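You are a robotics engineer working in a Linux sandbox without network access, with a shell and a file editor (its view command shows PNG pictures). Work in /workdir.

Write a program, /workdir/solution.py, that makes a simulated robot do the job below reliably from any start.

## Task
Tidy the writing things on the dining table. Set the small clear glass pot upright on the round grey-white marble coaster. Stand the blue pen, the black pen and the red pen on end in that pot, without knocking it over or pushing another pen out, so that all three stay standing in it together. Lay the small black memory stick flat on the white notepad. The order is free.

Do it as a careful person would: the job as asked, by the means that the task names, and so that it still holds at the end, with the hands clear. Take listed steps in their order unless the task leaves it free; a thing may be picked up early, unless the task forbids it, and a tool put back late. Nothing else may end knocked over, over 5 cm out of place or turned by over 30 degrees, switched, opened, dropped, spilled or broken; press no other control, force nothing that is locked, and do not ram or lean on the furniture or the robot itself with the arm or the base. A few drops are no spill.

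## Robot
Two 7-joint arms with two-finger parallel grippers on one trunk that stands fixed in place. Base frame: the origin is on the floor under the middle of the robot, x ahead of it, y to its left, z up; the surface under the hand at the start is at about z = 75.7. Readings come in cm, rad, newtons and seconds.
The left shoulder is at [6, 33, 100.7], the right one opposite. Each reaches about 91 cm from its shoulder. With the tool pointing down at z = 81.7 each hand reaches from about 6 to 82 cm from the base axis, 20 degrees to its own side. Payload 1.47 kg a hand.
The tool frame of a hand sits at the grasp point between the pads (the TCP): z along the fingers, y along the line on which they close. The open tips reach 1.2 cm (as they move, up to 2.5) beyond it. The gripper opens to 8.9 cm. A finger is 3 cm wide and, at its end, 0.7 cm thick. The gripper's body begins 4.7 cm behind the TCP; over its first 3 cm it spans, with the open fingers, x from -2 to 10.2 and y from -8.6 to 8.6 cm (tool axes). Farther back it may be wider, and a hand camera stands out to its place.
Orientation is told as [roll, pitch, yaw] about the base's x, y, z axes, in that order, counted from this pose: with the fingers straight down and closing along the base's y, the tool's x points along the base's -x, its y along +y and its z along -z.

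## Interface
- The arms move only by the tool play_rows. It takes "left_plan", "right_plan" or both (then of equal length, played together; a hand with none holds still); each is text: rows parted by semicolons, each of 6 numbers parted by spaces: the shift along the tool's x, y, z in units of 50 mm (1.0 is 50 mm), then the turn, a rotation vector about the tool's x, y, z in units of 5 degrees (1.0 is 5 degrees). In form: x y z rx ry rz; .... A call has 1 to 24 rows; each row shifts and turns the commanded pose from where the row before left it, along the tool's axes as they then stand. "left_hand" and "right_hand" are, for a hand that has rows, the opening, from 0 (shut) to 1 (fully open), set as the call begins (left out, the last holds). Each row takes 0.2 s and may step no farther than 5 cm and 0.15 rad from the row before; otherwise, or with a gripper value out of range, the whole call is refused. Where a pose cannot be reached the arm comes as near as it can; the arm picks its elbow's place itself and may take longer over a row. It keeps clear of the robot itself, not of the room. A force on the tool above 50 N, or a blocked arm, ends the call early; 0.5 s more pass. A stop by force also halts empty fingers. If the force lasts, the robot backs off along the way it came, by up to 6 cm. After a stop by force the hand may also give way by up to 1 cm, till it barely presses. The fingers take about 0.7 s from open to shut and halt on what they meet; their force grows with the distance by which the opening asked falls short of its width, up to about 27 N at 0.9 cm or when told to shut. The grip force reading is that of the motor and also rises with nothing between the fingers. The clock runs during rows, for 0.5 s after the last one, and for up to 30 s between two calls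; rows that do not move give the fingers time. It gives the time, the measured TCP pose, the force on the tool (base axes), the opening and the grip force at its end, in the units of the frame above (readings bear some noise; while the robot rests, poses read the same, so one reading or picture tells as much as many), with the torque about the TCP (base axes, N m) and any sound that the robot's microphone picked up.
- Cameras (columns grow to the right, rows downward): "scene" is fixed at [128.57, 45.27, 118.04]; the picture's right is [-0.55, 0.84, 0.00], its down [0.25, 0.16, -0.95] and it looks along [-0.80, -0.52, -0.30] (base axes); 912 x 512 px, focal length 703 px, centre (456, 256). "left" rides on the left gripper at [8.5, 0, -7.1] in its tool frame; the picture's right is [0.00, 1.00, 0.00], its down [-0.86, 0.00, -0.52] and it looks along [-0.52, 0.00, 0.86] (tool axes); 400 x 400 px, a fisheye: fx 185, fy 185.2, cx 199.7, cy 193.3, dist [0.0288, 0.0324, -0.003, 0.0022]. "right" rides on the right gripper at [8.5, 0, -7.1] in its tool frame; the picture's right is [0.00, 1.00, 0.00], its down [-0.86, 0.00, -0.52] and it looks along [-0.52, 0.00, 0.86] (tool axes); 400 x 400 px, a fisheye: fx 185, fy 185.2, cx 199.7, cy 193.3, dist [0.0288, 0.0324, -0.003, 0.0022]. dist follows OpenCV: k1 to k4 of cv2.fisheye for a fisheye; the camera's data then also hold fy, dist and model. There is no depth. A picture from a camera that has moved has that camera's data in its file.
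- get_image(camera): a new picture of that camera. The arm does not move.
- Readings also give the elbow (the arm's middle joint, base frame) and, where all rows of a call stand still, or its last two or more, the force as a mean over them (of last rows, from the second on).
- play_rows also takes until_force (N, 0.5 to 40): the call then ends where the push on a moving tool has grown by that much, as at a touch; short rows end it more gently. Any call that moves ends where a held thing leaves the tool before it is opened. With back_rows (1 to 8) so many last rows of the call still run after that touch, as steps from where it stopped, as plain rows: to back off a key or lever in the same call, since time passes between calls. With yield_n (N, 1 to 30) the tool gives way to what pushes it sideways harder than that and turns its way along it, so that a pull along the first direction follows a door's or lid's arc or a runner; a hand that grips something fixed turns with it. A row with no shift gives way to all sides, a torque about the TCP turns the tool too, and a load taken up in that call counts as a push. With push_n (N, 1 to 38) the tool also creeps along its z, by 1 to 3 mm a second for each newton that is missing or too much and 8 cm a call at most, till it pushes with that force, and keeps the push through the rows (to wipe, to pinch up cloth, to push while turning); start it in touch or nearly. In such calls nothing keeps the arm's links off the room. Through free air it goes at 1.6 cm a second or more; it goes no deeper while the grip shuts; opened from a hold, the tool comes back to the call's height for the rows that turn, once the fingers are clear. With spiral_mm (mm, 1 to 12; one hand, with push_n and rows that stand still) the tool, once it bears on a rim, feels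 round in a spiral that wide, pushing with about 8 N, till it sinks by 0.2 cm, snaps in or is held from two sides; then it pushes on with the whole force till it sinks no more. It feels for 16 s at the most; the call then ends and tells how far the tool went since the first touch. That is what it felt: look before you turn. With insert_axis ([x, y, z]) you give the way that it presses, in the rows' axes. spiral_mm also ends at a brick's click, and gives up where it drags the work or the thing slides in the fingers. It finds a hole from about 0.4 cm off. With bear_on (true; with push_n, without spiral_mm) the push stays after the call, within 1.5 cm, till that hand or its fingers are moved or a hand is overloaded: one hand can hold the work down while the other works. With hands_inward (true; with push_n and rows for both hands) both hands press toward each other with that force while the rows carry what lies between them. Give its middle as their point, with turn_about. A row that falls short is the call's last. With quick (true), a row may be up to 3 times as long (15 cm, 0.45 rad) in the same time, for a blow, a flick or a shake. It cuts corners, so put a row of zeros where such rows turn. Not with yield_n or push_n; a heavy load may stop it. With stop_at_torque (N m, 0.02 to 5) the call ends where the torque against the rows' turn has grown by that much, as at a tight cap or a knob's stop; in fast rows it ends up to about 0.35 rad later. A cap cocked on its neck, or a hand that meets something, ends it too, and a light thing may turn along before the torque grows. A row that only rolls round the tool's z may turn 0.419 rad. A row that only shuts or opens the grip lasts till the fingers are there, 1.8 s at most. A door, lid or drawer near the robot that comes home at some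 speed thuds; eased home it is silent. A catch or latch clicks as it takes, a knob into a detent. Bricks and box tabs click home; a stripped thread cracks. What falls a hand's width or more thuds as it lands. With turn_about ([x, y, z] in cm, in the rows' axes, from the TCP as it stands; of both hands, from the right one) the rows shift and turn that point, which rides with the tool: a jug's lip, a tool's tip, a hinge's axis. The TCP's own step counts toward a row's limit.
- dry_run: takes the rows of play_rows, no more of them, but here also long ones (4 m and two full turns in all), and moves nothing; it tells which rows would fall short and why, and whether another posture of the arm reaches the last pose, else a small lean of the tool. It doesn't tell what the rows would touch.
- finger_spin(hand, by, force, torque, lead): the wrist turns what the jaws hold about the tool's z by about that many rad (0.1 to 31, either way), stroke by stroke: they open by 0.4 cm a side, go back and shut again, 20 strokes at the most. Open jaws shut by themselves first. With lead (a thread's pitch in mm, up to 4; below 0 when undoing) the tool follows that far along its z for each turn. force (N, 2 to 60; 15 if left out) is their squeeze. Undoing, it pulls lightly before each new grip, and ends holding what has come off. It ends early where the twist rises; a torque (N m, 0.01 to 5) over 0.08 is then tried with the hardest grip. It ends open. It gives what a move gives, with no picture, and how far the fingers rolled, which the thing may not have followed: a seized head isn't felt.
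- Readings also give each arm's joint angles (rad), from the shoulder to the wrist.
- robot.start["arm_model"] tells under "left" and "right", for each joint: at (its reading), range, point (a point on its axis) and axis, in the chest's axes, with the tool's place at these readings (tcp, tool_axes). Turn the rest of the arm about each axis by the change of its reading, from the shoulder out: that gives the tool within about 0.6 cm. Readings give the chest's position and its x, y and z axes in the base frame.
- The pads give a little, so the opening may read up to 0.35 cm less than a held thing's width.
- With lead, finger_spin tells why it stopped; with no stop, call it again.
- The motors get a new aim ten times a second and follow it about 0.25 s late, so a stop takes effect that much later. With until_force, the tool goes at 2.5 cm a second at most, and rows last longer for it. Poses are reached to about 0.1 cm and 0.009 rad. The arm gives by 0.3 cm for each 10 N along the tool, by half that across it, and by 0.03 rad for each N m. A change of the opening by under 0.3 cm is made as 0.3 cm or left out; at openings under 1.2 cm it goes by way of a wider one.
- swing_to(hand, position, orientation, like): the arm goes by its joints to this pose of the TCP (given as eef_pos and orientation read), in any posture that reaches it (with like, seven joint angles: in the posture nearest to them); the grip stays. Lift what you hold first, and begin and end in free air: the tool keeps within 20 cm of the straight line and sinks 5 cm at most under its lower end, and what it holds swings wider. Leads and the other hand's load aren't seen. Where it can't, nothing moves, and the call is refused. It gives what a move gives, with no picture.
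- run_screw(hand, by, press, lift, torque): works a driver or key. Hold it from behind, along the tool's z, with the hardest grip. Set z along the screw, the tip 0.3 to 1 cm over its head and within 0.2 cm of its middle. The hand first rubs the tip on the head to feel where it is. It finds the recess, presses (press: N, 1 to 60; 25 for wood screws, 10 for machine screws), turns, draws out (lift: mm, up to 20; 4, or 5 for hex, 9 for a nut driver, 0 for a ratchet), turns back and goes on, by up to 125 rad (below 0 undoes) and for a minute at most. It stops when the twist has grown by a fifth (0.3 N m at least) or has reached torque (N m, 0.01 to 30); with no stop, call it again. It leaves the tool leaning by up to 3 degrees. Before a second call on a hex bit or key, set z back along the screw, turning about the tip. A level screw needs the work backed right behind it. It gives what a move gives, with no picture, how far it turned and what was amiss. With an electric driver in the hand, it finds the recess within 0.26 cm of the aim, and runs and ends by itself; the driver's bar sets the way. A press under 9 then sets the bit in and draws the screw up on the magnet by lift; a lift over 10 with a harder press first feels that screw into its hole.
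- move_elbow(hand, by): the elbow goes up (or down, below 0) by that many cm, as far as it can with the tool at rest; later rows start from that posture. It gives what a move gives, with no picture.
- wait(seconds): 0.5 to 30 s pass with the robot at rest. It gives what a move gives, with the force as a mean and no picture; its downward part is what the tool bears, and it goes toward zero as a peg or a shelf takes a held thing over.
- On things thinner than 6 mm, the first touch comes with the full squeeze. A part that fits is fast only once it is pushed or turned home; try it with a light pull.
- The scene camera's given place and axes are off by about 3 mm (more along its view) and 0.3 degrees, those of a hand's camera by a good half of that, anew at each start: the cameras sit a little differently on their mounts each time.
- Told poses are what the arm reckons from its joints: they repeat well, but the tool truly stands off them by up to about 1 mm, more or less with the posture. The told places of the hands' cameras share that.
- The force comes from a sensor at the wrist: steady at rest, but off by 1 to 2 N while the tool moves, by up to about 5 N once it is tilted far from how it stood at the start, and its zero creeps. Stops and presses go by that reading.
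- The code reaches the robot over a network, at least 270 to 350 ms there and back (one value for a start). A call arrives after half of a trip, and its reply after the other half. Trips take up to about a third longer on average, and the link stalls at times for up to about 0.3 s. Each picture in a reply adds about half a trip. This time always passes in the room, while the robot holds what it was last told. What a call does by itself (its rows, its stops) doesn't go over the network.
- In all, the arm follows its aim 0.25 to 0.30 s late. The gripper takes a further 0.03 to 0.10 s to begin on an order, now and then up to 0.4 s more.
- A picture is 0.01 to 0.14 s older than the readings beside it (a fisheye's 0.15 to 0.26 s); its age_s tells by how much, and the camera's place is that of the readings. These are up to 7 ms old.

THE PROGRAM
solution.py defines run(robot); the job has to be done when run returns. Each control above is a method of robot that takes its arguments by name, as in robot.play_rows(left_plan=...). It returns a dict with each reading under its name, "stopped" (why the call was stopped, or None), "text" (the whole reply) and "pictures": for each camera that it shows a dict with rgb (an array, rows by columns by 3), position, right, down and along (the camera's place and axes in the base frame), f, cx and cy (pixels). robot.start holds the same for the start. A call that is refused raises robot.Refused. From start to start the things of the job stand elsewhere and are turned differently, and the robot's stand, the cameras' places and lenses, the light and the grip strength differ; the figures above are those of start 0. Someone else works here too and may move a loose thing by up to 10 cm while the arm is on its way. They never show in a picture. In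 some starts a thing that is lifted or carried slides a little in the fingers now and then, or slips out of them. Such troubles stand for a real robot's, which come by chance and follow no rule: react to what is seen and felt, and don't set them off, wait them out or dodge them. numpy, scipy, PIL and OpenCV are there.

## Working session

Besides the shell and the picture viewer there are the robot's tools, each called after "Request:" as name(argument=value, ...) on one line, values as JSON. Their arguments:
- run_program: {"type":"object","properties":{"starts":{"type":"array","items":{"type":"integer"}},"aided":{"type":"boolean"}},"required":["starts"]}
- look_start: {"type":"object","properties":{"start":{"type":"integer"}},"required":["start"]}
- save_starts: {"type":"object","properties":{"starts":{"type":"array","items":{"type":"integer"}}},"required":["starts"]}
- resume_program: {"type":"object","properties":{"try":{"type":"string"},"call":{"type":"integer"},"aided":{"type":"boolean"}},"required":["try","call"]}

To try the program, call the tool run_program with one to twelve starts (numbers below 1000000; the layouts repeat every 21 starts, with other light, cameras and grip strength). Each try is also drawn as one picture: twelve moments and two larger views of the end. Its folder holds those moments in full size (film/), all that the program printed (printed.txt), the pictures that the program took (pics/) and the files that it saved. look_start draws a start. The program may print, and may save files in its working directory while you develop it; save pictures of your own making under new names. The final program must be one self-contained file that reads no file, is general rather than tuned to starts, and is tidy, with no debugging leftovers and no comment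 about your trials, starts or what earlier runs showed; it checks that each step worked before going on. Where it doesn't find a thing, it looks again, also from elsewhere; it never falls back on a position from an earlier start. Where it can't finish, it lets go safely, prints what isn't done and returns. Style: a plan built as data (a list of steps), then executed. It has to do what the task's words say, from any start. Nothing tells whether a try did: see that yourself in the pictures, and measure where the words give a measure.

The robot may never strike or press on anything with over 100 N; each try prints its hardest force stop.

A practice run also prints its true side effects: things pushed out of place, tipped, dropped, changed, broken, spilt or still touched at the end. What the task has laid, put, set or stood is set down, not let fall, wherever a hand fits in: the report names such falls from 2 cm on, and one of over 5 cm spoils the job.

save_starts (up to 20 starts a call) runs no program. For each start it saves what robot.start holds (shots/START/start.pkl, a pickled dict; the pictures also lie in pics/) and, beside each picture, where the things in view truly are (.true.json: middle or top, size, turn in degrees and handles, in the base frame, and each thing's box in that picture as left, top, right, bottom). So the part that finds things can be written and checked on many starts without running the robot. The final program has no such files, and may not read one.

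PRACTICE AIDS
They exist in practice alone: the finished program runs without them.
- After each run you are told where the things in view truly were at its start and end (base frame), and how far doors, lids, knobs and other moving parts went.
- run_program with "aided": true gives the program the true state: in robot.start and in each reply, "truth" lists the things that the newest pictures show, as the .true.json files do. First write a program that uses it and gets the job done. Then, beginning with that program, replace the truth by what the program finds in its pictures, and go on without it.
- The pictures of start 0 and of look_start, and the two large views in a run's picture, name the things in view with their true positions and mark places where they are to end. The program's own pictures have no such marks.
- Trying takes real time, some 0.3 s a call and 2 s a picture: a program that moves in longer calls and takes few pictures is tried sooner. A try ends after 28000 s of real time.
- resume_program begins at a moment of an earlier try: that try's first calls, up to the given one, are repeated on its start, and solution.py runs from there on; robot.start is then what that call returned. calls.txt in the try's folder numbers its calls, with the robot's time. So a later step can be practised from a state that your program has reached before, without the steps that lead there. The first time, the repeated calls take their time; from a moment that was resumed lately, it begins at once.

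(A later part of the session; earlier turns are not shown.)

```bash
cd /workdir && cat build.sh && wc -l parts/* && cat parts/1_head* parts/2_vision*
```

```text
#!/bin/bash
cd /workdir; cat parts/1_head.py parts/2_vision.py parts/3_motion.py parts/4_job.py > solution.py
[ "$1" = dev ] && cat dev/logger.py >> solution.py
python -c "import ast;ast.parse(open('solution.py').read())"; wc -l solution.py
   97 parts/1_head.py
  345 parts/2_vision.py
  317 parts/3_motion.py
  587 parts/4_job.py
 1346 total
"""Tidy the writing things: stick on the notepad, pot on the coaster, three pens in the pot.

Lengths are in cm and in the base frame, headings and tilts in degrees, joint angles in radians.
The file has four parts: what the things are, how they are seen, how the arms move, and the job.
"""
import math
from dataclasses import dataclass, replace

import cv2
import numpy as np
from scipy.spatial.transform import Rotation

TABLE = 75.7
UP = np.array([0.0, 0.0, 1.0])
PENS = ("blue pen", "black pen", "red pen")

PEN_LENGTH, PEN_RADIUS, PEN_CONE = 12.0, 0.55, 2.0
POT_RADIUS, POT_INSIDE, POT_HEIGHT, POT_FLOOR = 2.9, 2.45, 6.8, 0.5
COASTER_RADIUS, COASTER_HEIGHT = 5.8, 1.2
STICK_LENGTH, STICK_WIDTH, STICK_HEIGHT = 5.5, 2.0, 1.0
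PAD_LENGTH, PAD_WIDTH, PAD_HEIGHT = 21.0, 15.0, 0.8

# Upright prisms that cover each thing: half length, half width, rounding all round, height.
SHAPES = {
    "stick": [(STICK_LENGTH / 2, STICK_WIDTH / 2, 0.0, STICK_HEIGHT)],
    "notepad": [(PAD_LENGTH / 2, PAD_WIDTH / 2, 0.0, PAD_HEIGHT)],
    "coaster": [(0.0, 0.0, COASTER_RADIUS, COASTER_HEIGHT)],
    "pot": [(0.0, 0.0, POT_RADIUS, POT_HEIGHT)],
    "bowl": [(0.0, 0.0, 14.5, 12.0), (0.0, 0.0, 13.0, 38.0)],  # the bowl and its tall hook
    **{pen: [(PEN_LENGTH / 2 - PEN_RADIUS, 0.0, PEN_RADIUS, 2 * PEN_RADIUS)] for pen in PENS},
}


class Trouble(Exception):
    """A step did not go as planned and has to be begun anew."""


def bearing(heading):
    """The level unit vector (or vectors) of a heading."""
    angle = np.radians(heading)
    return np.stack([np.cos(angle), np.sin(angle), np.zeros_like(angle)], -1)


def heading_of(vector):
    return math.degrees(math.atan2(vector[1], vector[0]))


def wrapped(angle, period=360.0):
    return (angle + period / 2) % period - period / 2


def level_distance(a, b):
    return np.linalg.norm(np.asarray(a)[..., :2] - np.asarray(b)[..., :2], axis=-1)


@dataclass
class Place:
    """Where a thing rests: the middle of its underside, and the heading and slope of its long side."""
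    foot: np.ndarray
    heading: float = 0.0
    slope: float = 0.0

    def point(self, ahead=0.0, left=0.0, up=0.0):
        level = ahead * bearing(self.heading) + left * bearing(self.heading + 90)
        return self.foot + level + (up + ahead * self.slope) * UP

    def local(self, point):
        offset = point - self.foot
        return offset @ bearing(self.heading), offset @ bearing(self.heading + 90)


@dataclass
class Rod:
    """A pen that does not lie on the table: its lower end and the direction to its other end."""
    end: np.ndarray
    axis: np.ndarray
    tip_down: bool = True

    def moved(self, shift, turn=np.eye(3)):
        return replace(self, end=turn @ self.end + shift, axis=turn @ self.axis)

    def spheres(self, count=23):
        along = np.linspace(PEN_RADIUS, PEN_LENGTH - PEN_RADIUS, count)[:, None]
        return np.column_stack([self.end + along * self.axis, np.full(count, PEN_RADIUS)])


def outside(name, place, points):
    """How far points lie outside a thing's outline, seen from above; below 0 inside it."""
    half_length, half_width, rounding, _ = SHAPES[name][0]
    beyond = np.abs(np.stack(place.local(points), -1)) - (half_length, half_width)
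    return np.linalg.norm(np.maximum(beyond, 0), axis=-1) + np.minimum(beyond.max(-1), 0) - rounding


def finger_reach(width):
    """How far the fingertips stand out beyond the TCP at this opening."""
    return float(np.interp(width, [0.0, 1.1, 2.2, 3.6, 5.3, 7.1, 8.9], [2.4, 2.47, 2.48, 2.39, 2.19, 1.79, 1.19]))



# ---------------------------------------------------------------- seeing

TABLE_MIDDLE, TABLE_HALF = np.array([56.0, 8.0, TABLE]), np.array([34.0, 48.0])  # the part that the arms reach
HAND_BODY_ROW = 304  # from this row down a hand's camera sees the hand itself
RIM_RADIUS, RIM_HEIGHT = 2.79, 6.7  # the rim of the glass shows as a thin dark ring
EXPECTED_BONUS = 0.15  # it takes less to recognise a thing where it is expected


def ramp(values, zero, one):
    return np.clip((values - zero) / (one - zero), 0, 1)


def colour_layers(logs):
    """From log colours, with the cloth's white at 0: how much each pixel looks like each kind of thing."""
    logs = cv2.GaussianBlur(logs, (0, 0), 0.6)
    light, red, blue = logs.mean(-1), logs[..., 0] - logs[..., 1], logs[..., 2] - logs[..., 1]
    thin = cv2.morphologyEx(logs[..., 0], cv2.MORPH_BLACKHAT, cv2.getStructuringElement(cv2.MORPH_ELLIPSE, (7, 7)))
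    slope = np.dstack(np.gradient(cv2.GaussianBlur(light, (0, 0), 1.0))[::-1])
    scarlet = ramp(red - 2.5 * blue, 0.45, 0.85) * ramp(red, 0.45, 0.75)  # the cloth's reds are bluer than the pen
    return {
        "light": light,
        "blue": ramp(blue - red, 0.15, 0.6),
        "red": (0.8 * scarlet + 0.2 * ramp(red, 0.1, 0.5)) * ramp(blue + 0.2 * red, -0.2, -0.05),
        "black": ramp(light, -0.35, -1.3) * ramp(np.abs(red), 0.32, 0.12) * ramp(blue, -0.2, -0.08),
        "wood": ramp(blue, -0.25, -0.45) * ramp(red, 0.15, 0.3),
        "grey": ramp(np.abs(red), 0.22, 0.06) * ramp(blue, -0.12, -0.02) * ramp(light, -1.3, -0.9),
        "tinted": np.maximum(ramp(red, 0.06, 0.22) * (1 - scarlet), ramp(blue, -0.03, -0.13)),
        "line": ramp(thin, 0.03, 0.4),
        "edge": np.sqrt(ramp(np.linalg.norm(slope, axis=-1), 0.012, 0.13)),
        "slope": slope,
    }


class View:
    """One picture of a hand's camera, freed of brightness and colour cast, and what the robot hides in it."""

    def __init__(self, picture):
        self.position = np.array(picture["position"], float)
        self.axes = np.array([picture[name] for name in ("right", "down", "along")], float)
        self.focal = np.array([picture["f"], picture["fy"]])
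        self.centre = np.array([picture["cx"], picture["cy"]]) - 0.5
        self.lens = np.array([*picture["dist"][::-1], 1.0])
        pixels = np.indices(picture["rgb"].shape[1::-1]).T
        offsets = (pixels - self.centre) / self.focal
        radii, angles = np.linalg.norm(offsets, axis=-1, keepdims=True) + 1e-6, np.linspace(0, 1.4, 100)
        angle = np.interp(radii, angles * np.polyval(self.lens, angles ** 2), angles)
        self.rays = np.concatenate([np.sin(angle) * offsets / radii, np.cos(angle)], -1) @ self.axes
        in_picture = (radii[..., 0] < 1.19) & (pixels[..., 1] < HAND_BODY_ROW)
        self.free = 999 * in_picture.astype(np.float32)  # how far each pixel sees before it meets the robot

        to_table = (TABLE - self.position[2]) / np.minimum(self.rays[..., 2:], -1e-3)
        spots = self.position + to_table * self.rays - TABLE_MIDDLE
        cloth = in_picture & (np.abs(spots[..., :2]) < TABLE_HALF).all(-1)
        logs = np.log(picture["rgb"].astype(np.float32) + 12)
        colours = logs[cloth if cloth.sum() > 2000 else in_picture]
        white = np.median(colours[colours.sum(1) >= np.percentile(colours.sum(1), 65)], axis=0)
        self.layers = colour_layers(logs - white)

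    def hide(self, spheres):
        for sight, radius in zip(spheres[:, :3] - self.position, spheres[:, 3] + 0.2):
            along = self.rays @ sight
            covered = (along > 0) & (sight @ sight - along ** 2 < radius ** 2)
            self.free[covered] = np.minimum(self.free[covered], along[covered])

    def project(self, points):
        local = (points - self.position) @ self.axes.T
        aside = np.linalg.norm(local[..., :2], axis=-1, keepdims=True) + 1e-6
        angle = np.minimum(np.arctan2(aside, local[..., 2:]), 1.5)
        return self.centre + self.focal * local[..., :2] / aside * angle * np.polyval(self.lens, angle ** 2)

    def sample(self, layer, points):
        """A layer's values at rows of points, and their weights: high when near, 0 when hidden or in glare."""
        pixels = self.project(points).astype(np.float32)
        distance = np.linalg.norm(points - self.position, axis=-1)
        in_sight = (cv2.remap(self.free, pixels, None, cv2.INTER_NEAREST) > distance) & (distance < 90)
        glancing = (points[..., 2] < TABLE + 2.5) & (self.position[2] - points[..., 2] < 0.42 * distance)
        weights = (in_sight & ~glancing) * (20 / distance) ** 6
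        if layer != "outline":
            return cv2.remap(self.layers[layer], pixels, None, cv2.INTER_LINEAR), weights
        # An outline is an edge, however faint, that runs the same way as the row of points.
        slope, course = cv2.remap(self.layers["slope"], pixels, None, cv2.INTER_LINEAR), np.gradient(pixels, axis=1)
        steepness = np.linalg.norm(slope, axis=-1)
        skew = np.abs((slope * course).sum(-1)) / (steepness * np.linalg.norm(course, axis=-1) + 1e-9)
        return ramp(steepness, 0.005, 0.1) ** 0.25 * ramp(skew, 0.35, 0.1), weights


def blend(views, layer, points):
    """A layer's values at rows of points as the views show them together, and which points are seen at all."""
    values, weights = np.swapaxes([view.sample(layer, points) for view in views], 0, 1)
    return (values * weights).sum(0) / (weights.sum(0) + 1e-12), weights.any(0)


def strips(back, front, sides, count=None):
    """Points from back to front along a thing, at these distances to both sides of its middle line."""
    along = np.linspace(back, front, count or 2 + int((front - back) / 0.4))
    return np.array([(a, sign * side) for side in sides for sign in (-1, 1) for a in along])


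def rings(radii, count):
    return np.vstack([radius * bearing(np.linspace(0, 360, count, endpoint=False))[:, :2] for radius in radii])


def polyline(corners, count):
    return np.vstack([np.linspace(a, b, count, endpoint=False) for a, b in zip(corners, corners[1:])])


def border(ahead, aside):
    return polyline([(ahead, aside), (-ahead, aside), (-ahead, -aside), (ahead, -aside), (ahead, aside)], 24)


@dataclass
class Pattern:
    """How a thing looks from above: parts, each with a layer, a weight for or against, and its points."""
    height: float
    cell: float  # how finely places are searched
    headings: range
    least: float  # the lowest match that counts as the thing
    parts: list

    def match(self, views, middles, axes):
        """The match at each of several poses. What is hidden counts a little against the thing."""
        total = 0.0
        for layer, weight, points in self.parts:
            values, seen = blend(views, layer, middles[:, None] + points @ axes)
            total += weight * np.average(np.where(seen, values, 0.5 * (weight < 0)), 1, np.where(seen, 1, 0.15))
        return total

    def scan(self, plans, heading):
        """The match at each cell, given a plan of the table for each layer."""
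        total = 0.0
        for layer, weight, points in self.parts:
            cells = np.rint(points @ bearing(np.array([heading, heading + 90.0]))[:, :2] / self.cell).astype(int)
            kernel = np.zeros([2 * np.abs(cells).max() + 1] * 2, np.float32)
            np.add.at(kernel, tuple((cells + len(kernel) // 2).T), weight / len(cells))
            total += cv2.filter2D(plans[layer], -1, kernel)
        return total


def pen_pattern(colour):
    """A coloured barrel with a metal clip on its back third and a metal cone in front."""
    cone = np.vstack([np.linspace((4.4, 0.28 * sign), (5.6, 0.12 * sign), 8) for sign in (-1, 1)])
    return Pattern(PEN_RADIUS, 0.3, range(0, 360, 6), 0.69, [
        (colour, 0.76, strips(-1.6, 3.85, (0.1, 0.26, 0.42))),
        (colour, 0.36, np.vstack([strips(-5.6, -2.0, [0.42]), strips(-5.85, -5.7, (0.1, 0.3))])),
        (colour, -1.05, strips(-6.0, 4.0, (0.7, 0.9, 1.15), 18)),
        (colour, -0.16, strips(-5.3, -2.5, [0.08])),
        (colour, -0.38, strips(4.15, 5.0, (0.1, 0.3), 6)),
        (colour, -0.3, strips(4.3, 7.8, [0.42])),
        (colour, -0.2, strips(-7.0, -6.15, (0.1, 0.3), 6)),
        ("outline", 0.27, cone),
        ("outline", 0.2, strips(-5.7, -2.2, [0.58])),
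        ("outline", -0.22, strips(5.0, 7.8, [0.6])),
        ("edge", 0.24, strips(-5.9, 3.9, [0.55])),
        ("edge", -0.16, strips(-8.0, -6.6, [0.55]))])


PATTERNS = {
    "bowl": Pattern(8.0, 1.5, range(1), 0.45, [
        ("wood", 1.0, rings((3, 6, 9, 11), 24)),
        ("wood", -0.8, rings((17, 19), 36))]),
    "notepad": Pattern(0.7, 0.6, range(0, 180, 6), 0.6, [
        ("outline", 1.0, border(PAD_LENGTH / 2, PAD_WIDTH / 2)),
        ("tinted", -2.0, strips(-10.1, 10.1, np.linspace(0.4, 7.1, 9), 24)),
        ("edge", -0.6, border(9.5, 6.5)),
        ("tinted", 0.3, border(11.1, 8.1))]),
    "coaster": Pattern(1.1, 0.25, range(1), 0.4, [
        ("outline", 1.0, rings([COASTER_RADIUS], 90)),
        ("tinted", -0.7, rings((1.5, 3, 4, 4.7, 5.1, 5.5), 40)),
        ("tinted", 0.1, rings((6.2, 6.6), 45))]),
    "pot": Pattern(RIM_HEIGHT, 0.15, range(1), 0.38, [
        ("line", 1.0, rings([RIM_RADIUS], 96)),
        ("line", -0.8, rings((RIM_RADIUS - 0.45, RIM_RADIUS + 0.45), 60))]),
    "stick": Pattern(0.6, 0.25, range(0, 360, 12), 0.97, [
        ("black", 1.0, np.vstack([strips(-2.55, 1.25, (0.55, 0.8)), strips(-2.5, 1.2, (0.1, 0.3), 2)])),
        ("black", -0.8, strips(-2.75, 1.45, (1.3, 1.6, 1.9))),
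        ("black", -0.3, strips(-3.7, -3.05, (0.2, 0.6), 3)),
        ("black", -0.3, np.vstack([strips(3.05, 3.7, (0.2, 0.6), 3), strips(1.8, 2.6, [0.95])])),
        ("grey", 0.1, strips(1.8, 2.5, (0.1, 0.35))),
        ("edge", 0.2, np.vstack([strips(-2.6, 1.3, [1.0]), strips(-2.75, 1.45, (0.2, 0.5, 0.8), 2)])),
        ("edge", 0.2, np.vstack([strips(2.0, 2.7, [0.62]), strips(2.75, 2.75, (0.15, 0.45), 1)]))]),
    **{pen: pen_pattern(pen.split()[0]) for pen in PENS},
}


def lattice(steps, reach):
    """All combinations of up to `reach` steps either way along each axis."""
    counts = np.indices([2 * reach + 1] * len(steps)).reshape(len(steps), -1).T - reach
    return np.unique(counts * np.array(steps), axis=0)


def climb(match, start, steps):
    """The best values near a start, found on ever finer grids, and their match."""
    grid, best = lattice(steps, 2), np.array(start, float)
    for scale in (1, 0.6, 0.3, 0.15):
        matches = match(best + scale * grid)
        best = best + scale * grid[matches.argmax()]
    return best, matches.max()


def match_rods(name, view, ends, axes, tip_down, length=PEN_LENGTH + 2):
    """How well a view shows a pen, up to so far from its lower end, at each of these ends and directions."""
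    pattern, sense, middles = PATTERNS[name], -1 if tip_down else 1, ends + PEN_LENGTH / 2 * axes
    parts = [(layer, weight, points[PEN_LENGTH / 2 + sense * points[:, 0] <= length])
             for layer, weight, points in pattern.parts]
    across = np.cross(axes, middles - view.position)
    across /= np.linalg.norm(across, axis=1, keepdims=True) + 1e-9
    pattern = replace(pattern, parts=[part for part in parts if len(part[2])])
    return pattern.match([view], middles, np.stack([sense * axes, across], 1))


class Mount:
    """Learns how far a camera sits off its told place, from where the fingers' outlines lie in its pictures."""

    def __init__(self):
        self.errors = lattice([0.1] * 3, 6)
        self.fits = -0.3 * (self.errors ** 2).sum(1)

    def correct(self, view, position, frame, width):
        def light_along_outline(grown):
            x, z = 1.4 + grown, finger_reach(width) - 0.09 + grown
            inner, outer = width / 2 + 0.11 - grown, width / 2 + 0.81 + grown
            corners = [(x, outer, z - 2.9), (x, outer, z), (x, inner, z), (-x, inner, z), (-x, inner, z - 2.9)]
            outline = polyline(corners, 8)
            outline = np.vstack([outline, outline * [1, -1, 1]])
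            return view.sample("light", position + (outline - self.errors[:, None]) @ frame.T)[0]

        if width > 2:
            self.fits += np.clip(light_along_outline(0.07) - light_along_outline(-0.07), -1, 1).mean(1)
        view.position += frame @ self.errors[self.fits.argmax()]


class Eyes:
    """Finds things in views. It shares the job's table of places, to know what a thing may rest on."""

    def __init__(self, places):
        self.places = places

    def ground(self, name, points):
        """The height of what would bear a thing at these points."""
        heights = np.full(points.shape[:-1], TABLE)
        for support in ("notepad", "coaster"):
            if support in self.places and name in ("pot", "stick", *PENS):
                heights[outside(support, self.places[support], points) < 0] = TABLE + SHAPES[support][0][3]
        return heights

    def settle(self, name, poses):
        """The feet and slopes of a thing that rests at these poses (x, y, heading); a pen may lie aslant."""
        feet = poses * [1, 1, 0]
        spots = np.linspace(-5.5, 5.5, 12) if name in PENS else np.zeros(1)
        slopes = np.array(sorted(np.linspace(-0.2, 0.2, 21), key=abs))
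        ground = self.ground(name, feet[:, None] + spots[:, None] * bearing(poses[:, 2:]))
        heights = (ground[:, None] - np.outer(slopes, spots)).max(-1)
        return feet + heights.min(1)[:, None] * UP, slopes[heights.argmin(1)]

    def guesses(self, name, views, near, reach):
        """The few likeliest poses (x, y, heading) of a thing within reach of a point."""
        pattern, plans = PATTERNS[name], {}
        size = reach + max(np.linalg.norm(points, axis=1).max() for _, _, points in pattern.parts)
        steps, headings = np.arange(-size, size, pattern.cell), np.array(pattern.headings)
        cells = np.stack(np.meshgrid(near[0] + steps, near[1] + steps, 0.0, indexing="ij"), -1)[:, :, 0]
        cells[..., 2] = self.ground(name, cells) + pattern.height
        for layer in {part[0] for part in pattern.parts}:
            values, seen = blend(views, "edge" if layer == "outline" else layer, cells)
            plans[layer] = np.where(seen, values, 0.2).astype(np.float32)
        matches = np.array([pattern.scan(plans, heading) for heading in headings])
        matches[:, (level_distance(cells, near) > reach) | (np.abs(cells - TABLE_MIDDLE)[..., 0] > TABLE_HALF[0])] = -9
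        for _ in range(4 if len(headings) > 1 else 8):
            turn, row, column = np.unravel_index(matches.argmax(), matches.shape)
            yield *cells[row, column, :2], headings[turn]
            alike = np.abs(wrapped(headings - headings[turn])) < 40
            matches[alike[:, None, None] & (level_distance(cells, cells[row, column]) < 2)] = -9

    def likeliest(self, name, views, near, reach):
        """The likeliest place of a thing within reach of a point, and whether the thing is recognised there."""
        def match(poses):
            feet, slopes = self.settle(name, poses)
            axes = np.stack([bearing(poses[:, 2]) + slopes[:, None] * UP, bearing(poses[:, 2] + 90)], 1)
            return pattern.match(views, feet + pattern.height * UP, axes)

        pattern, last = PATTERNS[name], self.places.get(name)
        steps = (0.7 * pattern.cell, 0.7 * pattern.cell, pattern.headings.step // 3)
        guesses = list(self.guesses(name, views, near, reach)) + ([(*last.foot[:2], last.heading)] if last else [])
        poses, matches = map(np.array, zip(*(climb(match, guess, steps) for guess in guesses)))
        if last and name in ("coaster", "pot"):
            matches += EXPECTED_BONUS * (level_distance(poses, last.foot) < 1.0)
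        best = matches.argmax()
        feet, slopes = self.settle(name, poses)
        return Place(feet[best], poses[best, 2], slopes[best]), matches[best] > pattern.least

    def find(self, name, views, near, reach):
        place, recognised = self.likeliest(name, views, near, reach)
        return place if recognised else None

    def find_carried(self, view, foot):
        """Where the foot of the carried pot is, which may have slid down in the fingers from this point."""
        def match(shifts):
            return pattern.match([view], foot + shifts + RIM_HEIGHT * UP, np.eye(3)[None, :2])

        pattern = PATTERNS["pot"]
        shifts = np.vstack([lattice((0.2, 0.2, 0), 4) - sag * UP for sag in np.arange(-0.2, 4.5, 0.2)])
        shift, best = climb(match, shifts[match(shifts).argmax()], [0.1] * 3)
        return foot + shift if best + EXPECTED_BONUS > pattern.least else foot

    def find_held(self, name, views, held, position, frame):
        """How a pen lies in the fingers now: it may have turned about the grip or slid along its length."""
        def rods(changes):
            axes = Rotation.from_euler("y", changes[:, :1], degrees=True).apply(held.axis)
            return grip - (reach + changes[:, 1:]) * axes, axes

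        def match(changes):
            ends, axes = rods(changes)
            seen = [match_rods(name, view, position + ends @ frame.T, axes @ frame.T, held.tip_down, reach - 3.0)
                    for view in views]
            return np.maximum(seen, 0.3).sum(0) - 0.05 * np.log1p((changes / (3.0, 0.4)) ** 2).sum(1)

        reach = (held.end[0] + 0.8) / -held.axis[0]
        grip = held.end + reach * held.axis
        changes = lattice((1.5, 0.1), 12)
        change, _ = climb(match, changes[match(changes).argmax()], (0.7, 0.1))
        (end,), (axis,) = rods(change[None])
        return replace(held, end=end, axis=axis)

    def find_potted(self, name, view, expected):
        """How a pen stands in the pot, or None. It is placed by where it meets the floor and the rim's plane."""
        def rods(spots):
            ends, tops = floor + spots[:, :2] @ np.eye(2, 3), mouth + spots[:, 2:] @ np.eye(2, 3)
            return ends, (tops - ends) / np.linalg.norm(tops - ends, axis=1, keepdims=True)

        def match(spots):
            ends, axes = rods(spots)
            beyond = np.linalg.norm(spots.reshape(-1, 2, 2), axis=-1) - (POT_INSIDE - 0.15, POT_INSIDE - 0.5)
            pixels = np.linalg.norm(view.project(ends + PEN_LENGTH * axes) - view.project(ends), axis=1) + 15
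            return (match_rods(name, view, ends, axes, tip_down) - np.maximum(beyond, 0).sum(1) - least) * pixels

        floor, mouth = self.places["pot"].point(up=POT_FLOOR), self.places["pot"].point(up=POT_HEIGHT)
        spots = np.array([(*low, *high) for low in rings((1.0, 2.1), 16) for high in rings((0.9, 1.8), 24)])
        found, best, least = None, 0.0, 0.64 - EXPECTED_BONUS * expected
        for tip_down in (True, False):
            spot, evidence = climb(match, spots[match(spots).argmax()], (0.3, 0.3, 0.15, 0.15))
            if evidence > best:
                (end,), (axis,) = rods(spot[None])
                found, best = Rod(end, axis, tip_down), evidence
        return found
```

```bash
cd /workdir && cat parts/3_motion*
```

```text
# ---------------------------------------------------------------- moving

FULL_OPENING = 8.9
FINGER_HALF_WIDTH = 1.5
NO_SPHERES = np.zeros((0, 4))
TOOL_DOWN = np.diag([-1.0, 1.0, -1.0])
PLATE_SPHERES, FINGER_SPHERES = 8, 24  # how many of the hand's spheres cover its fingertips and its fingers
POSTURE_SEEDS = np.array([[0.4, 0.4, 0.0, 1.9, roll, 0.8, spin] for roll in (-1.8, 0, 1.8) for spin in (-1.8, 1.8)])


def tool_frame(heading, tilt):
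    """Tool axes with the camera's side toward a heading and the fingers tilted that way from straight down."""
    ahead, angle = bearing(float(heading)), math.radians(tilt)
    x = math.cos(angle) * ahead + math.sin(angle) * UP
    z = math.sin(angle) * ahead - math.cos(angle) * UP
    return np.column_stack([x, np.cross(z, x), z])


def hand_spheres(width):
    """Spheres (x, y, z, radius in tool axes) that cover the hand; the thin finger plates come first."""
    tip, half, sides = finger_reach(width), width / 2, (-1, 1)
    plates = [(x, s * (half + 0.35), tip - 0.35, 0.35) for x in (-1.15, -0.4, 0.4, 1.15) for s in sides]
    shanks = [(x, s * (half + 0.7), tip - z, 0.75) for x in (-0.8, 0.8) for z in (1.7, 2.9, 4.1) for s in sides]
    links = [(0, s * y, tip - z, 1.8) for y, z in ((half + 2, 5.2), (4.1 + 0.35 * width, 7.6)) for s in sides]
    body = [(0.8, y, z, 3.3) for y in (-2.6, 0, 2.6) for z in (-7.2, -10.5)] + [(-4.2, 0, -10, 3.0)]
    wrist = [(0, 0, z, 5.5) for z in (-14, -18, -22, -26)]
    camera = [(9, 0, -7.8, 2.7), (6, 0, -10.3, 1.7)]
    return np.array(plates + shanks + links + body + wrist + camera)


def placed(spheres, position, frame):
    """Spheres given in tool axes, at one or many tool poses."""
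    centres = np.asarray(position)[..., None, :] + spheres[:, :3] @ np.swapaxes(frame, -1, -2)
    return np.concatenate([centres, np.broadcast_to(spheres[:, 3:], centres.shape[:-1] + (1,))], -1)


def sphere_gaps(spheres, others):
    """For each sphere, the distance to the nearest of the other spheres."""
    a, b = spheres[..., :3], others[:, :3]
    squares = (a * a).sum(-1)[..., None] - 2 * a @ b.T + (b * b).sum(-1)
    return (np.sqrt(np.maximum(squares, 0)) - others[:, 3]).min(-1) - spheres[..., 3]


class Obstacles:
    """What a hand has to keep off: things on the table as prisms, anything else as spheres."""

    def __init__(self, places, spheres):
        self.prisms = [(place, shape) for name, place in places.items() for shape in SHAPES[name]]
        self.spheres = spheres

    def gaps(self, spheres):
        """For each sphere, the distance to the nearest obstacle (the table itself apart)."""
        gaps = sphere_gaps(spheres, self.spheres)
        for place, (half_length, half_width, rounding, height) in self.prisms:
            ahead, left = place.local(spheres[..., :3])
            ahead, left = np.abs(ahead) - half_length, np.abs(left) - half_width
            aside = np.hypot(np.maximum(ahead, 0), np.maximum(left, 0)) - rounding
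            above = spheres[..., 2] - place.foot[2] - height
            gaps = np.minimum(gaps, np.hypot(np.maximum(aside, 0), np.maximum(above, 0)) - spheres[..., 3])
        return gaps


class Chain:
    """The kinematics of one arm, for many postures at once."""

    def __init__(self, model, chest):
        self.rest = np.array(model["at"])
        self.low, self.high = np.array(model["range"]).T
        self.points = np.array(model["point"]) + chest
        self.axes = np.array(model["axis"]) / np.linalg.norm(model["axis"], axis=1, keepdims=True)
        self.cross = np.array([np.cross(np.eye(3), axis) for axis in self.axes])
        self.tcp = np.array(model["tcp"]) + chest
        self.frame = Rotation.from_matrix(np.array(model["tool_axes"]).T).as_matrix()

    def forward(self, joints):
        """TCP, tool axes, and a point and the axis of each joint."""
        angles = (np.atleast_2d(joints) - self.rest)[..., None, None]
        turns = np.eye(3) + np.sin(angles) * self.cross + (1 - np.cos(angles)) * (self.cross @ self.cross)
        turn, shift = np.broadcast_to(np.eye(3), (len(turns), 3, 3)), np.zeros((len(turns), 3))
        points, axes = [], []
        for joint in range(7):
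            points.append(turn @ self.points[joint] + shift)
            axes.append(turn @ self.axes[joint])
            turn = turn @ turns[:, joint]
            shift = points[-1] - turn @ self.points[joint]
        return turn @ self.tcp + shift, turn @ self.frame, np.stack(points, 1), np.stack(axes, 1)

    def solve(self, positions, frames, seeds, rounds):
        """Postures near the seeds that reach the poses with the elbow up, and which of them do."""
        joints = np.array(seeds, float)
        for left in range(rounds, 0, -1):
            tcp, frame, points, axes = self.forward(joints)
            turn = Rotation.from_matrix(frames @ frame.transpose(0, 2, 1)).as_rotvec()
            error = np.concatenate([(positions - tcp) / 30, turn], 1)
            effect = np.concatenate([np.cross(axes, tcp[:, None] - points) / 30, axes], 2)
            wish = np.zeros_like(joints)
            if left > 6:
                wish = 0.5 * (np.clip(joints, self.low + 0.3, self.high - 0.3) - joints)
                wish[:, 2] -= 0.2 * joints[:, 2]
            missing = error - np.einsum("nj,njk->nk", wish, effect)
            damped = effect.transpose(0, 2, 1) @ effect + 5e-4 * np.eye(6)
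            step = wish + (effect @ np.linalg.solve(damped, missing[..., None]))[..., 0]
            step /= np.maximum(np.abs(step).max(1, keepdims=True) / 0.4, 1)
            joints = np.clip(joints + step, self.low + 0.1, self.high - 0.1)
        return joints, np.linalg.norm(error, axis=1) < 0.004

    def spheres(self, joints, hand):
        """Spheres that cover the hand, the wrist joint and the forearm."""
        tcp, frame, points, _ = self.forward(joints)
        share = np.linspace(0, 1, 6)[:, None]
        forearm = points[:, 5, None] + share * (points[:, 3] - points[:, 5])[:, None]
        forearm = np.concatenate([forearm, np.full(forearm.shape[:2] + (1,), 7.0)], -1)
        return np.concatenate([placed(hand, tcp, frame), forearm], 1)

    def strain(self, joints):
        """A cost for postures near a joint's end, with a straight wrist, or a stretched, folded or swung-out elbow."""
        room = np.minimum(joints - self.low, self.high - joints).min(1)
        swivel, elbow, wrist = np.abs(joints[:, 2]), joints[:, 3], joints[:, 5]
        shortfalls = [0.35 - room, 0.4 - wrist, 0.55 - elbow, elbow - 2.6, 0.3 * (swivel - 0.3)]
        return 3 * np.maximum(shortfalls, 0).sum(0)


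@dataclass
class Way:
    """One way to do something: fixed tool axes and the points that the TCP passes in straight lines."""
    frame: np.ndarray
    points: list
    cost: float = 0.0
    width: float = FULL_OPENING
    detail: object = None
    arm: object = None
    joints: np.ndarray = None

    def resembles(self, other):
        near = np.linalg.norm(self.points[0] - other.points[0]) < 4 and np.linalg.norm(self.frame - other.frame) < 0.3
        return near and self.arm is other.arm


class Arm:
    """One arm with its hand and camera."""

    def __init__(self, rig, side):
        self.rig, self.side = rig, side
        self.outward = 1 if side == "left" else -1
        self.chain = Chain(rig.reading["arm_model"][side], np.array(rig.reading["chest position"]))
        self.mount = Mount()
        self.load = NO_SPHERES  # spheres over what it holds, in tool axes

    def read(self, name):
        return np.array(self.rig.reading[f"{self.side}_{name}"], float)

    @property
    def position(self):
        return self.read("eef_pos")

    @property
    def frame(self):
        return Rotation.from_euler("xyz", self.read("orientation")).as_matrix() @ TOOL_DOWN

    @property
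    def joints(self):
        return self.read("joint angles")

    @property
    def width(self):
        return float(self.read("gripper_width"))

    def spheres(self, joints=None):
        return self.chain.spheres(self.joints if joints is None else joints, hand_spheres(self.width))[0]

    def view(self, picture):
        view = View(picture)
        self.mount.correct(view, self.position, self.frame, self.width)
        fingers = placed(hand_spheres(self.width)[:FINGER_SPHERES], self.position, self.frame)
        view.hide(np.vstack([fingers, self.rig.other(self).spheres()]))
        return view

    def look(self):
        return self.view(self.rig.robot.get_image(camera=self.side)["pictures"][self.side])

    def follow(self, points, frames, opening=None, **options):
        """Step the tool through a series of poses; tell whether it got to the last one."""
        if opening is not None:
            options[f"{self.side}_hand"] = min(opening / FULL_OPENING, 1.0)
        points, frames = np.vstack([self.position, points]), np.concatenate([self.frame[None], frames])
        shifts = np.einsum("ni,nij->nj", np.diff(points, axis=0), frames[:-1])
        turns = Rotation.from_matrix(frames[:-1].transpose(0, 2, 1) @ frames[1:]).as_rotvec(degrees=True)
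        rows = [" ".join(f"{value:.4f}" for value in row) for row in np.hstack([shifts, turns]) / 5]
        for first in range(0, len(rows), 24):
            options[f"{self.side}_plan"] = "; ".join(rows[first:first + 24])
            if self.rig.call("play_rows", **options)["stopped"]:
                return False
        return np.linalg.norm(self.position - points[-1]) < 0.6

    def slide(self, *points, frame=None, step=2.5, **options):
        """Move the TCP in straight lines through the points, turning the tool evenly to a frame."""
        corners, start = [self.position, *points], self.frame
        turn = np.zeros(3) if frame is None else Rotation.from_matrix(start.T @ frame).as_rotvec()
        least = max(np.linalg.norm(turn) / 0.1, 1)
        path = np.vstack([np.linspace(a, b, 1 + math.ceil(max(np.linalg.norm(b - a) / step, least)))[1:]
                          for a, b in zip(corners, points)])
        turns = Rotation.from_rotvec(np.linspace(0, turn, len(path) + 1)[1:]).as_matrix()
        return self.follow(path, start @ turns, **options)

    def feel(self, point, frame=None, force=2.5, step=0.5, **options):
        """Move slowly toward a point and stop at a touch; tell whether it got there untouched.

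        The force reading wavers in motion, so a stop far from the point counts only if it comes twice.
        """
        stop = np.full(3, np.inf)
        while not self.slide(point, frame=frame, step=step, until_force=force, **options):
            if np.linalg.norm(self.position - point) < 1.0 or np.linalg.norm(self.position - stop) < 0.3:
                return False
            stop = self.position
        return True

    def rise(self, height):
        if height > 0.3:
            self.slide(self.position + height * UP)

    def grip(self, opening):
        self.follow(self.position[None], self.frame[None], opening)

    def swing(self, joints):
        """Turn the joints evenly to a posture: in halves if the arc is wide, and by rows if that is refused."""
        points, frames, _, _ = self.chain.forward(np.linspace(self.joints, joints, 61))
        stray = np.linalg.norm(points - np.linspace(points[0], points[-1], 61), axis=1).max()
        if stray > 12 or points[:, 2].min() < points[[0, -1], 2].min() - 3:
            self.swing((self.joints + joints) / 2)
            return self.swing(joints)
        orientation = Rotation.from_matrix(frames[-1] @ TOOL_DOWN).as_euler("xyz")
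        try:
            self.rig.call("swing_to", hand=self.side, position=points[-1].tolist(),
                          orientation=orientation.tolist(), like=joints.tolist())
        except Trouble:
            turn = Rotation.from_matrix(frames[:-1].transpose(0, 2, 1) @ frames[1:]).magnitude().max()
            stride = max(int(1 / max(np.linalg.norm(np.diff(points, axis=0), axis=1).max() / 3, turn / 0.1, 0.1)), 1)
            self.follow(points[::-stride][::-1], frames[::-stride][::-1])
        if self.rig.reading["stopped"] or np.linalg.norm(self.position - points[-1]) > 2.5:
            raise Trouble(f"the {self.side} arm was stopped on its way")

    def clearance(self, joints, obstacles):
        """For each posture, the gaps between the spheres of the arm or its load and the obstacles or the table."""
        spheres = self.chain.spheres(joints, np.vstack([hand_spheres(self.width), self.load]))
        return np.minimum(obstacles.gaps(spheres), spheres[..., 2] - spheres[..., 3] - TABLE)

    def route(self, goal, obstacles):
        """Postures that lead clear of the obstacles to the goal, raising the arm where needed; or None."""
        start = self.joints
        at_ends = self.clearance([start, goal], obstacles).min(0)
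        margins = np.minimum(np.clip(0.8 * at_ends.min(), 0.3, 3.0), at_ends - 0.2 * np.abs(at_ends)) - 0.05
        routes = [[goal]]
        for angle in (0.15, 0.3, 0.5):
            lift = np.array([0, -angle, 0, 0, 0, 0, 0])
            routes += [[(start + goal) / 2 + lift, goal], [start + lift, goal], [goal + lift, goal],
                       [start + lift, goal + lift, goal]]
        for route in routes:
            legs = [np.linspace(a, b, 3 + int(np.abs(b - a).max() / 0.05)) for a, b in zip([start] + route, route)]
            if (self.clearance(np.vstack(legs), obstacles) >= margins).all():
                return route
        return None

    def rate(self, ways, obstacles, from_here=False):
        """The ways that this arm can follow clear of the obstacles, each with its first posture and full cost."""
        if not ways:
            return []
        seeds = self.joints[None] if from_here else np.vstack([POSTURE_SEEDS, self.joints])
        owner = np.repeat(np.arange(len(ways)), len(seeds))
        frames, points = np.array([way.frame for way in ways]), np.array([way.points for way in ways])
        first, good = self.chain.solve(points[owner, 0], frames[owner], np.tile(seeds, (len(ways), 1)),
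                                       6 if from_here else 36)
        good &= from_here | (first[:, 5] > 0.15)  # with the wrist bent one way only, no arc straightens it
        owner, first = owner[good], first[good]
        joints, strain = first, self.chain.strain(first)
        for leg in range(1, points.shape[1]):
            count = math.ceil(np.linalg.norm(points[:, leg] - points[:, leg - 1], axis=1).max() / 5 + 0.01)
            for share in np.arange(1, count + 1) / count:
                if not len(owner):
                    return []
                aims = (1 - share) * points[owner, leg - 1] + share * points[owner, leg]
                after, good = self.chain.solve(aims, frames[owner], joints, 6)
                good &= np.abs(after - joints).max(1) < 0.6
                strain = np.maximum(strain, self.chain.strain(after))
                forearm = self.chain.spheres(after, NO_SPHERES)
                good &= np.minimum(obstacles.gaps(forearm), forearm[..., 2] - forearm[..., 3] - TABLE).min(1) > 0.5
                owner, first, joints, strain = owner[good], first[good], after[good], strain[good]
        costs = strain + 0.08 * np.abs(first - self.joints).sum(1)
        best = {index: row for row in np.argsort(-costs) for index in [owner[row]]}
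        return [replace(ways[index], cost=ways[index].cost + costs[row], arm=self, joints=first[row])
                for index, row in best.items()]


class Rig:
    """The robot: its latest readings and its two arms."""

    def __init__(self, robot):
        self.robot, self.reading = robot, robot.start
        self.arms = [Arm(self, "left"), Arm(self, "right")]

    def call(self, control, **arguments):
        try:
            self.reading = getattr(self.robot, control)(**arguments)
        except self.robot.Refused as refusal:
            raise Trouble(f"the robot refused {control}: {refusal}") from refusal
        return self.reading

    def other(self, arm):
        return self.arms[arm is self.arms[0]]

    def spheres_to_avoid(self, arm, joints=None):
        """An arm, as it stands or in the given posture, both arms' columns and the mast between them."""
        shoulder, elbow = arm.chain.forward(arm.joints if joints is None else joints)[2][0, [1, 3]]
        upper_arm = [(*point, 9.0) for point in np.linspace(shoulder, elbow, 5)]
        columns = [(*each.chain.points[0, :2], z, 6.5) for each in self.arms for z in range(74, 102, 5)]
        mast = [(0, 0, z, 4.0) for z in range(74, 140, 5)]
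        return np.vstack([arm.spheres(joints)[FINGER_SPHERES - 8:] + [0, 0, 0, 3], upper_arm, columns, mast])
```

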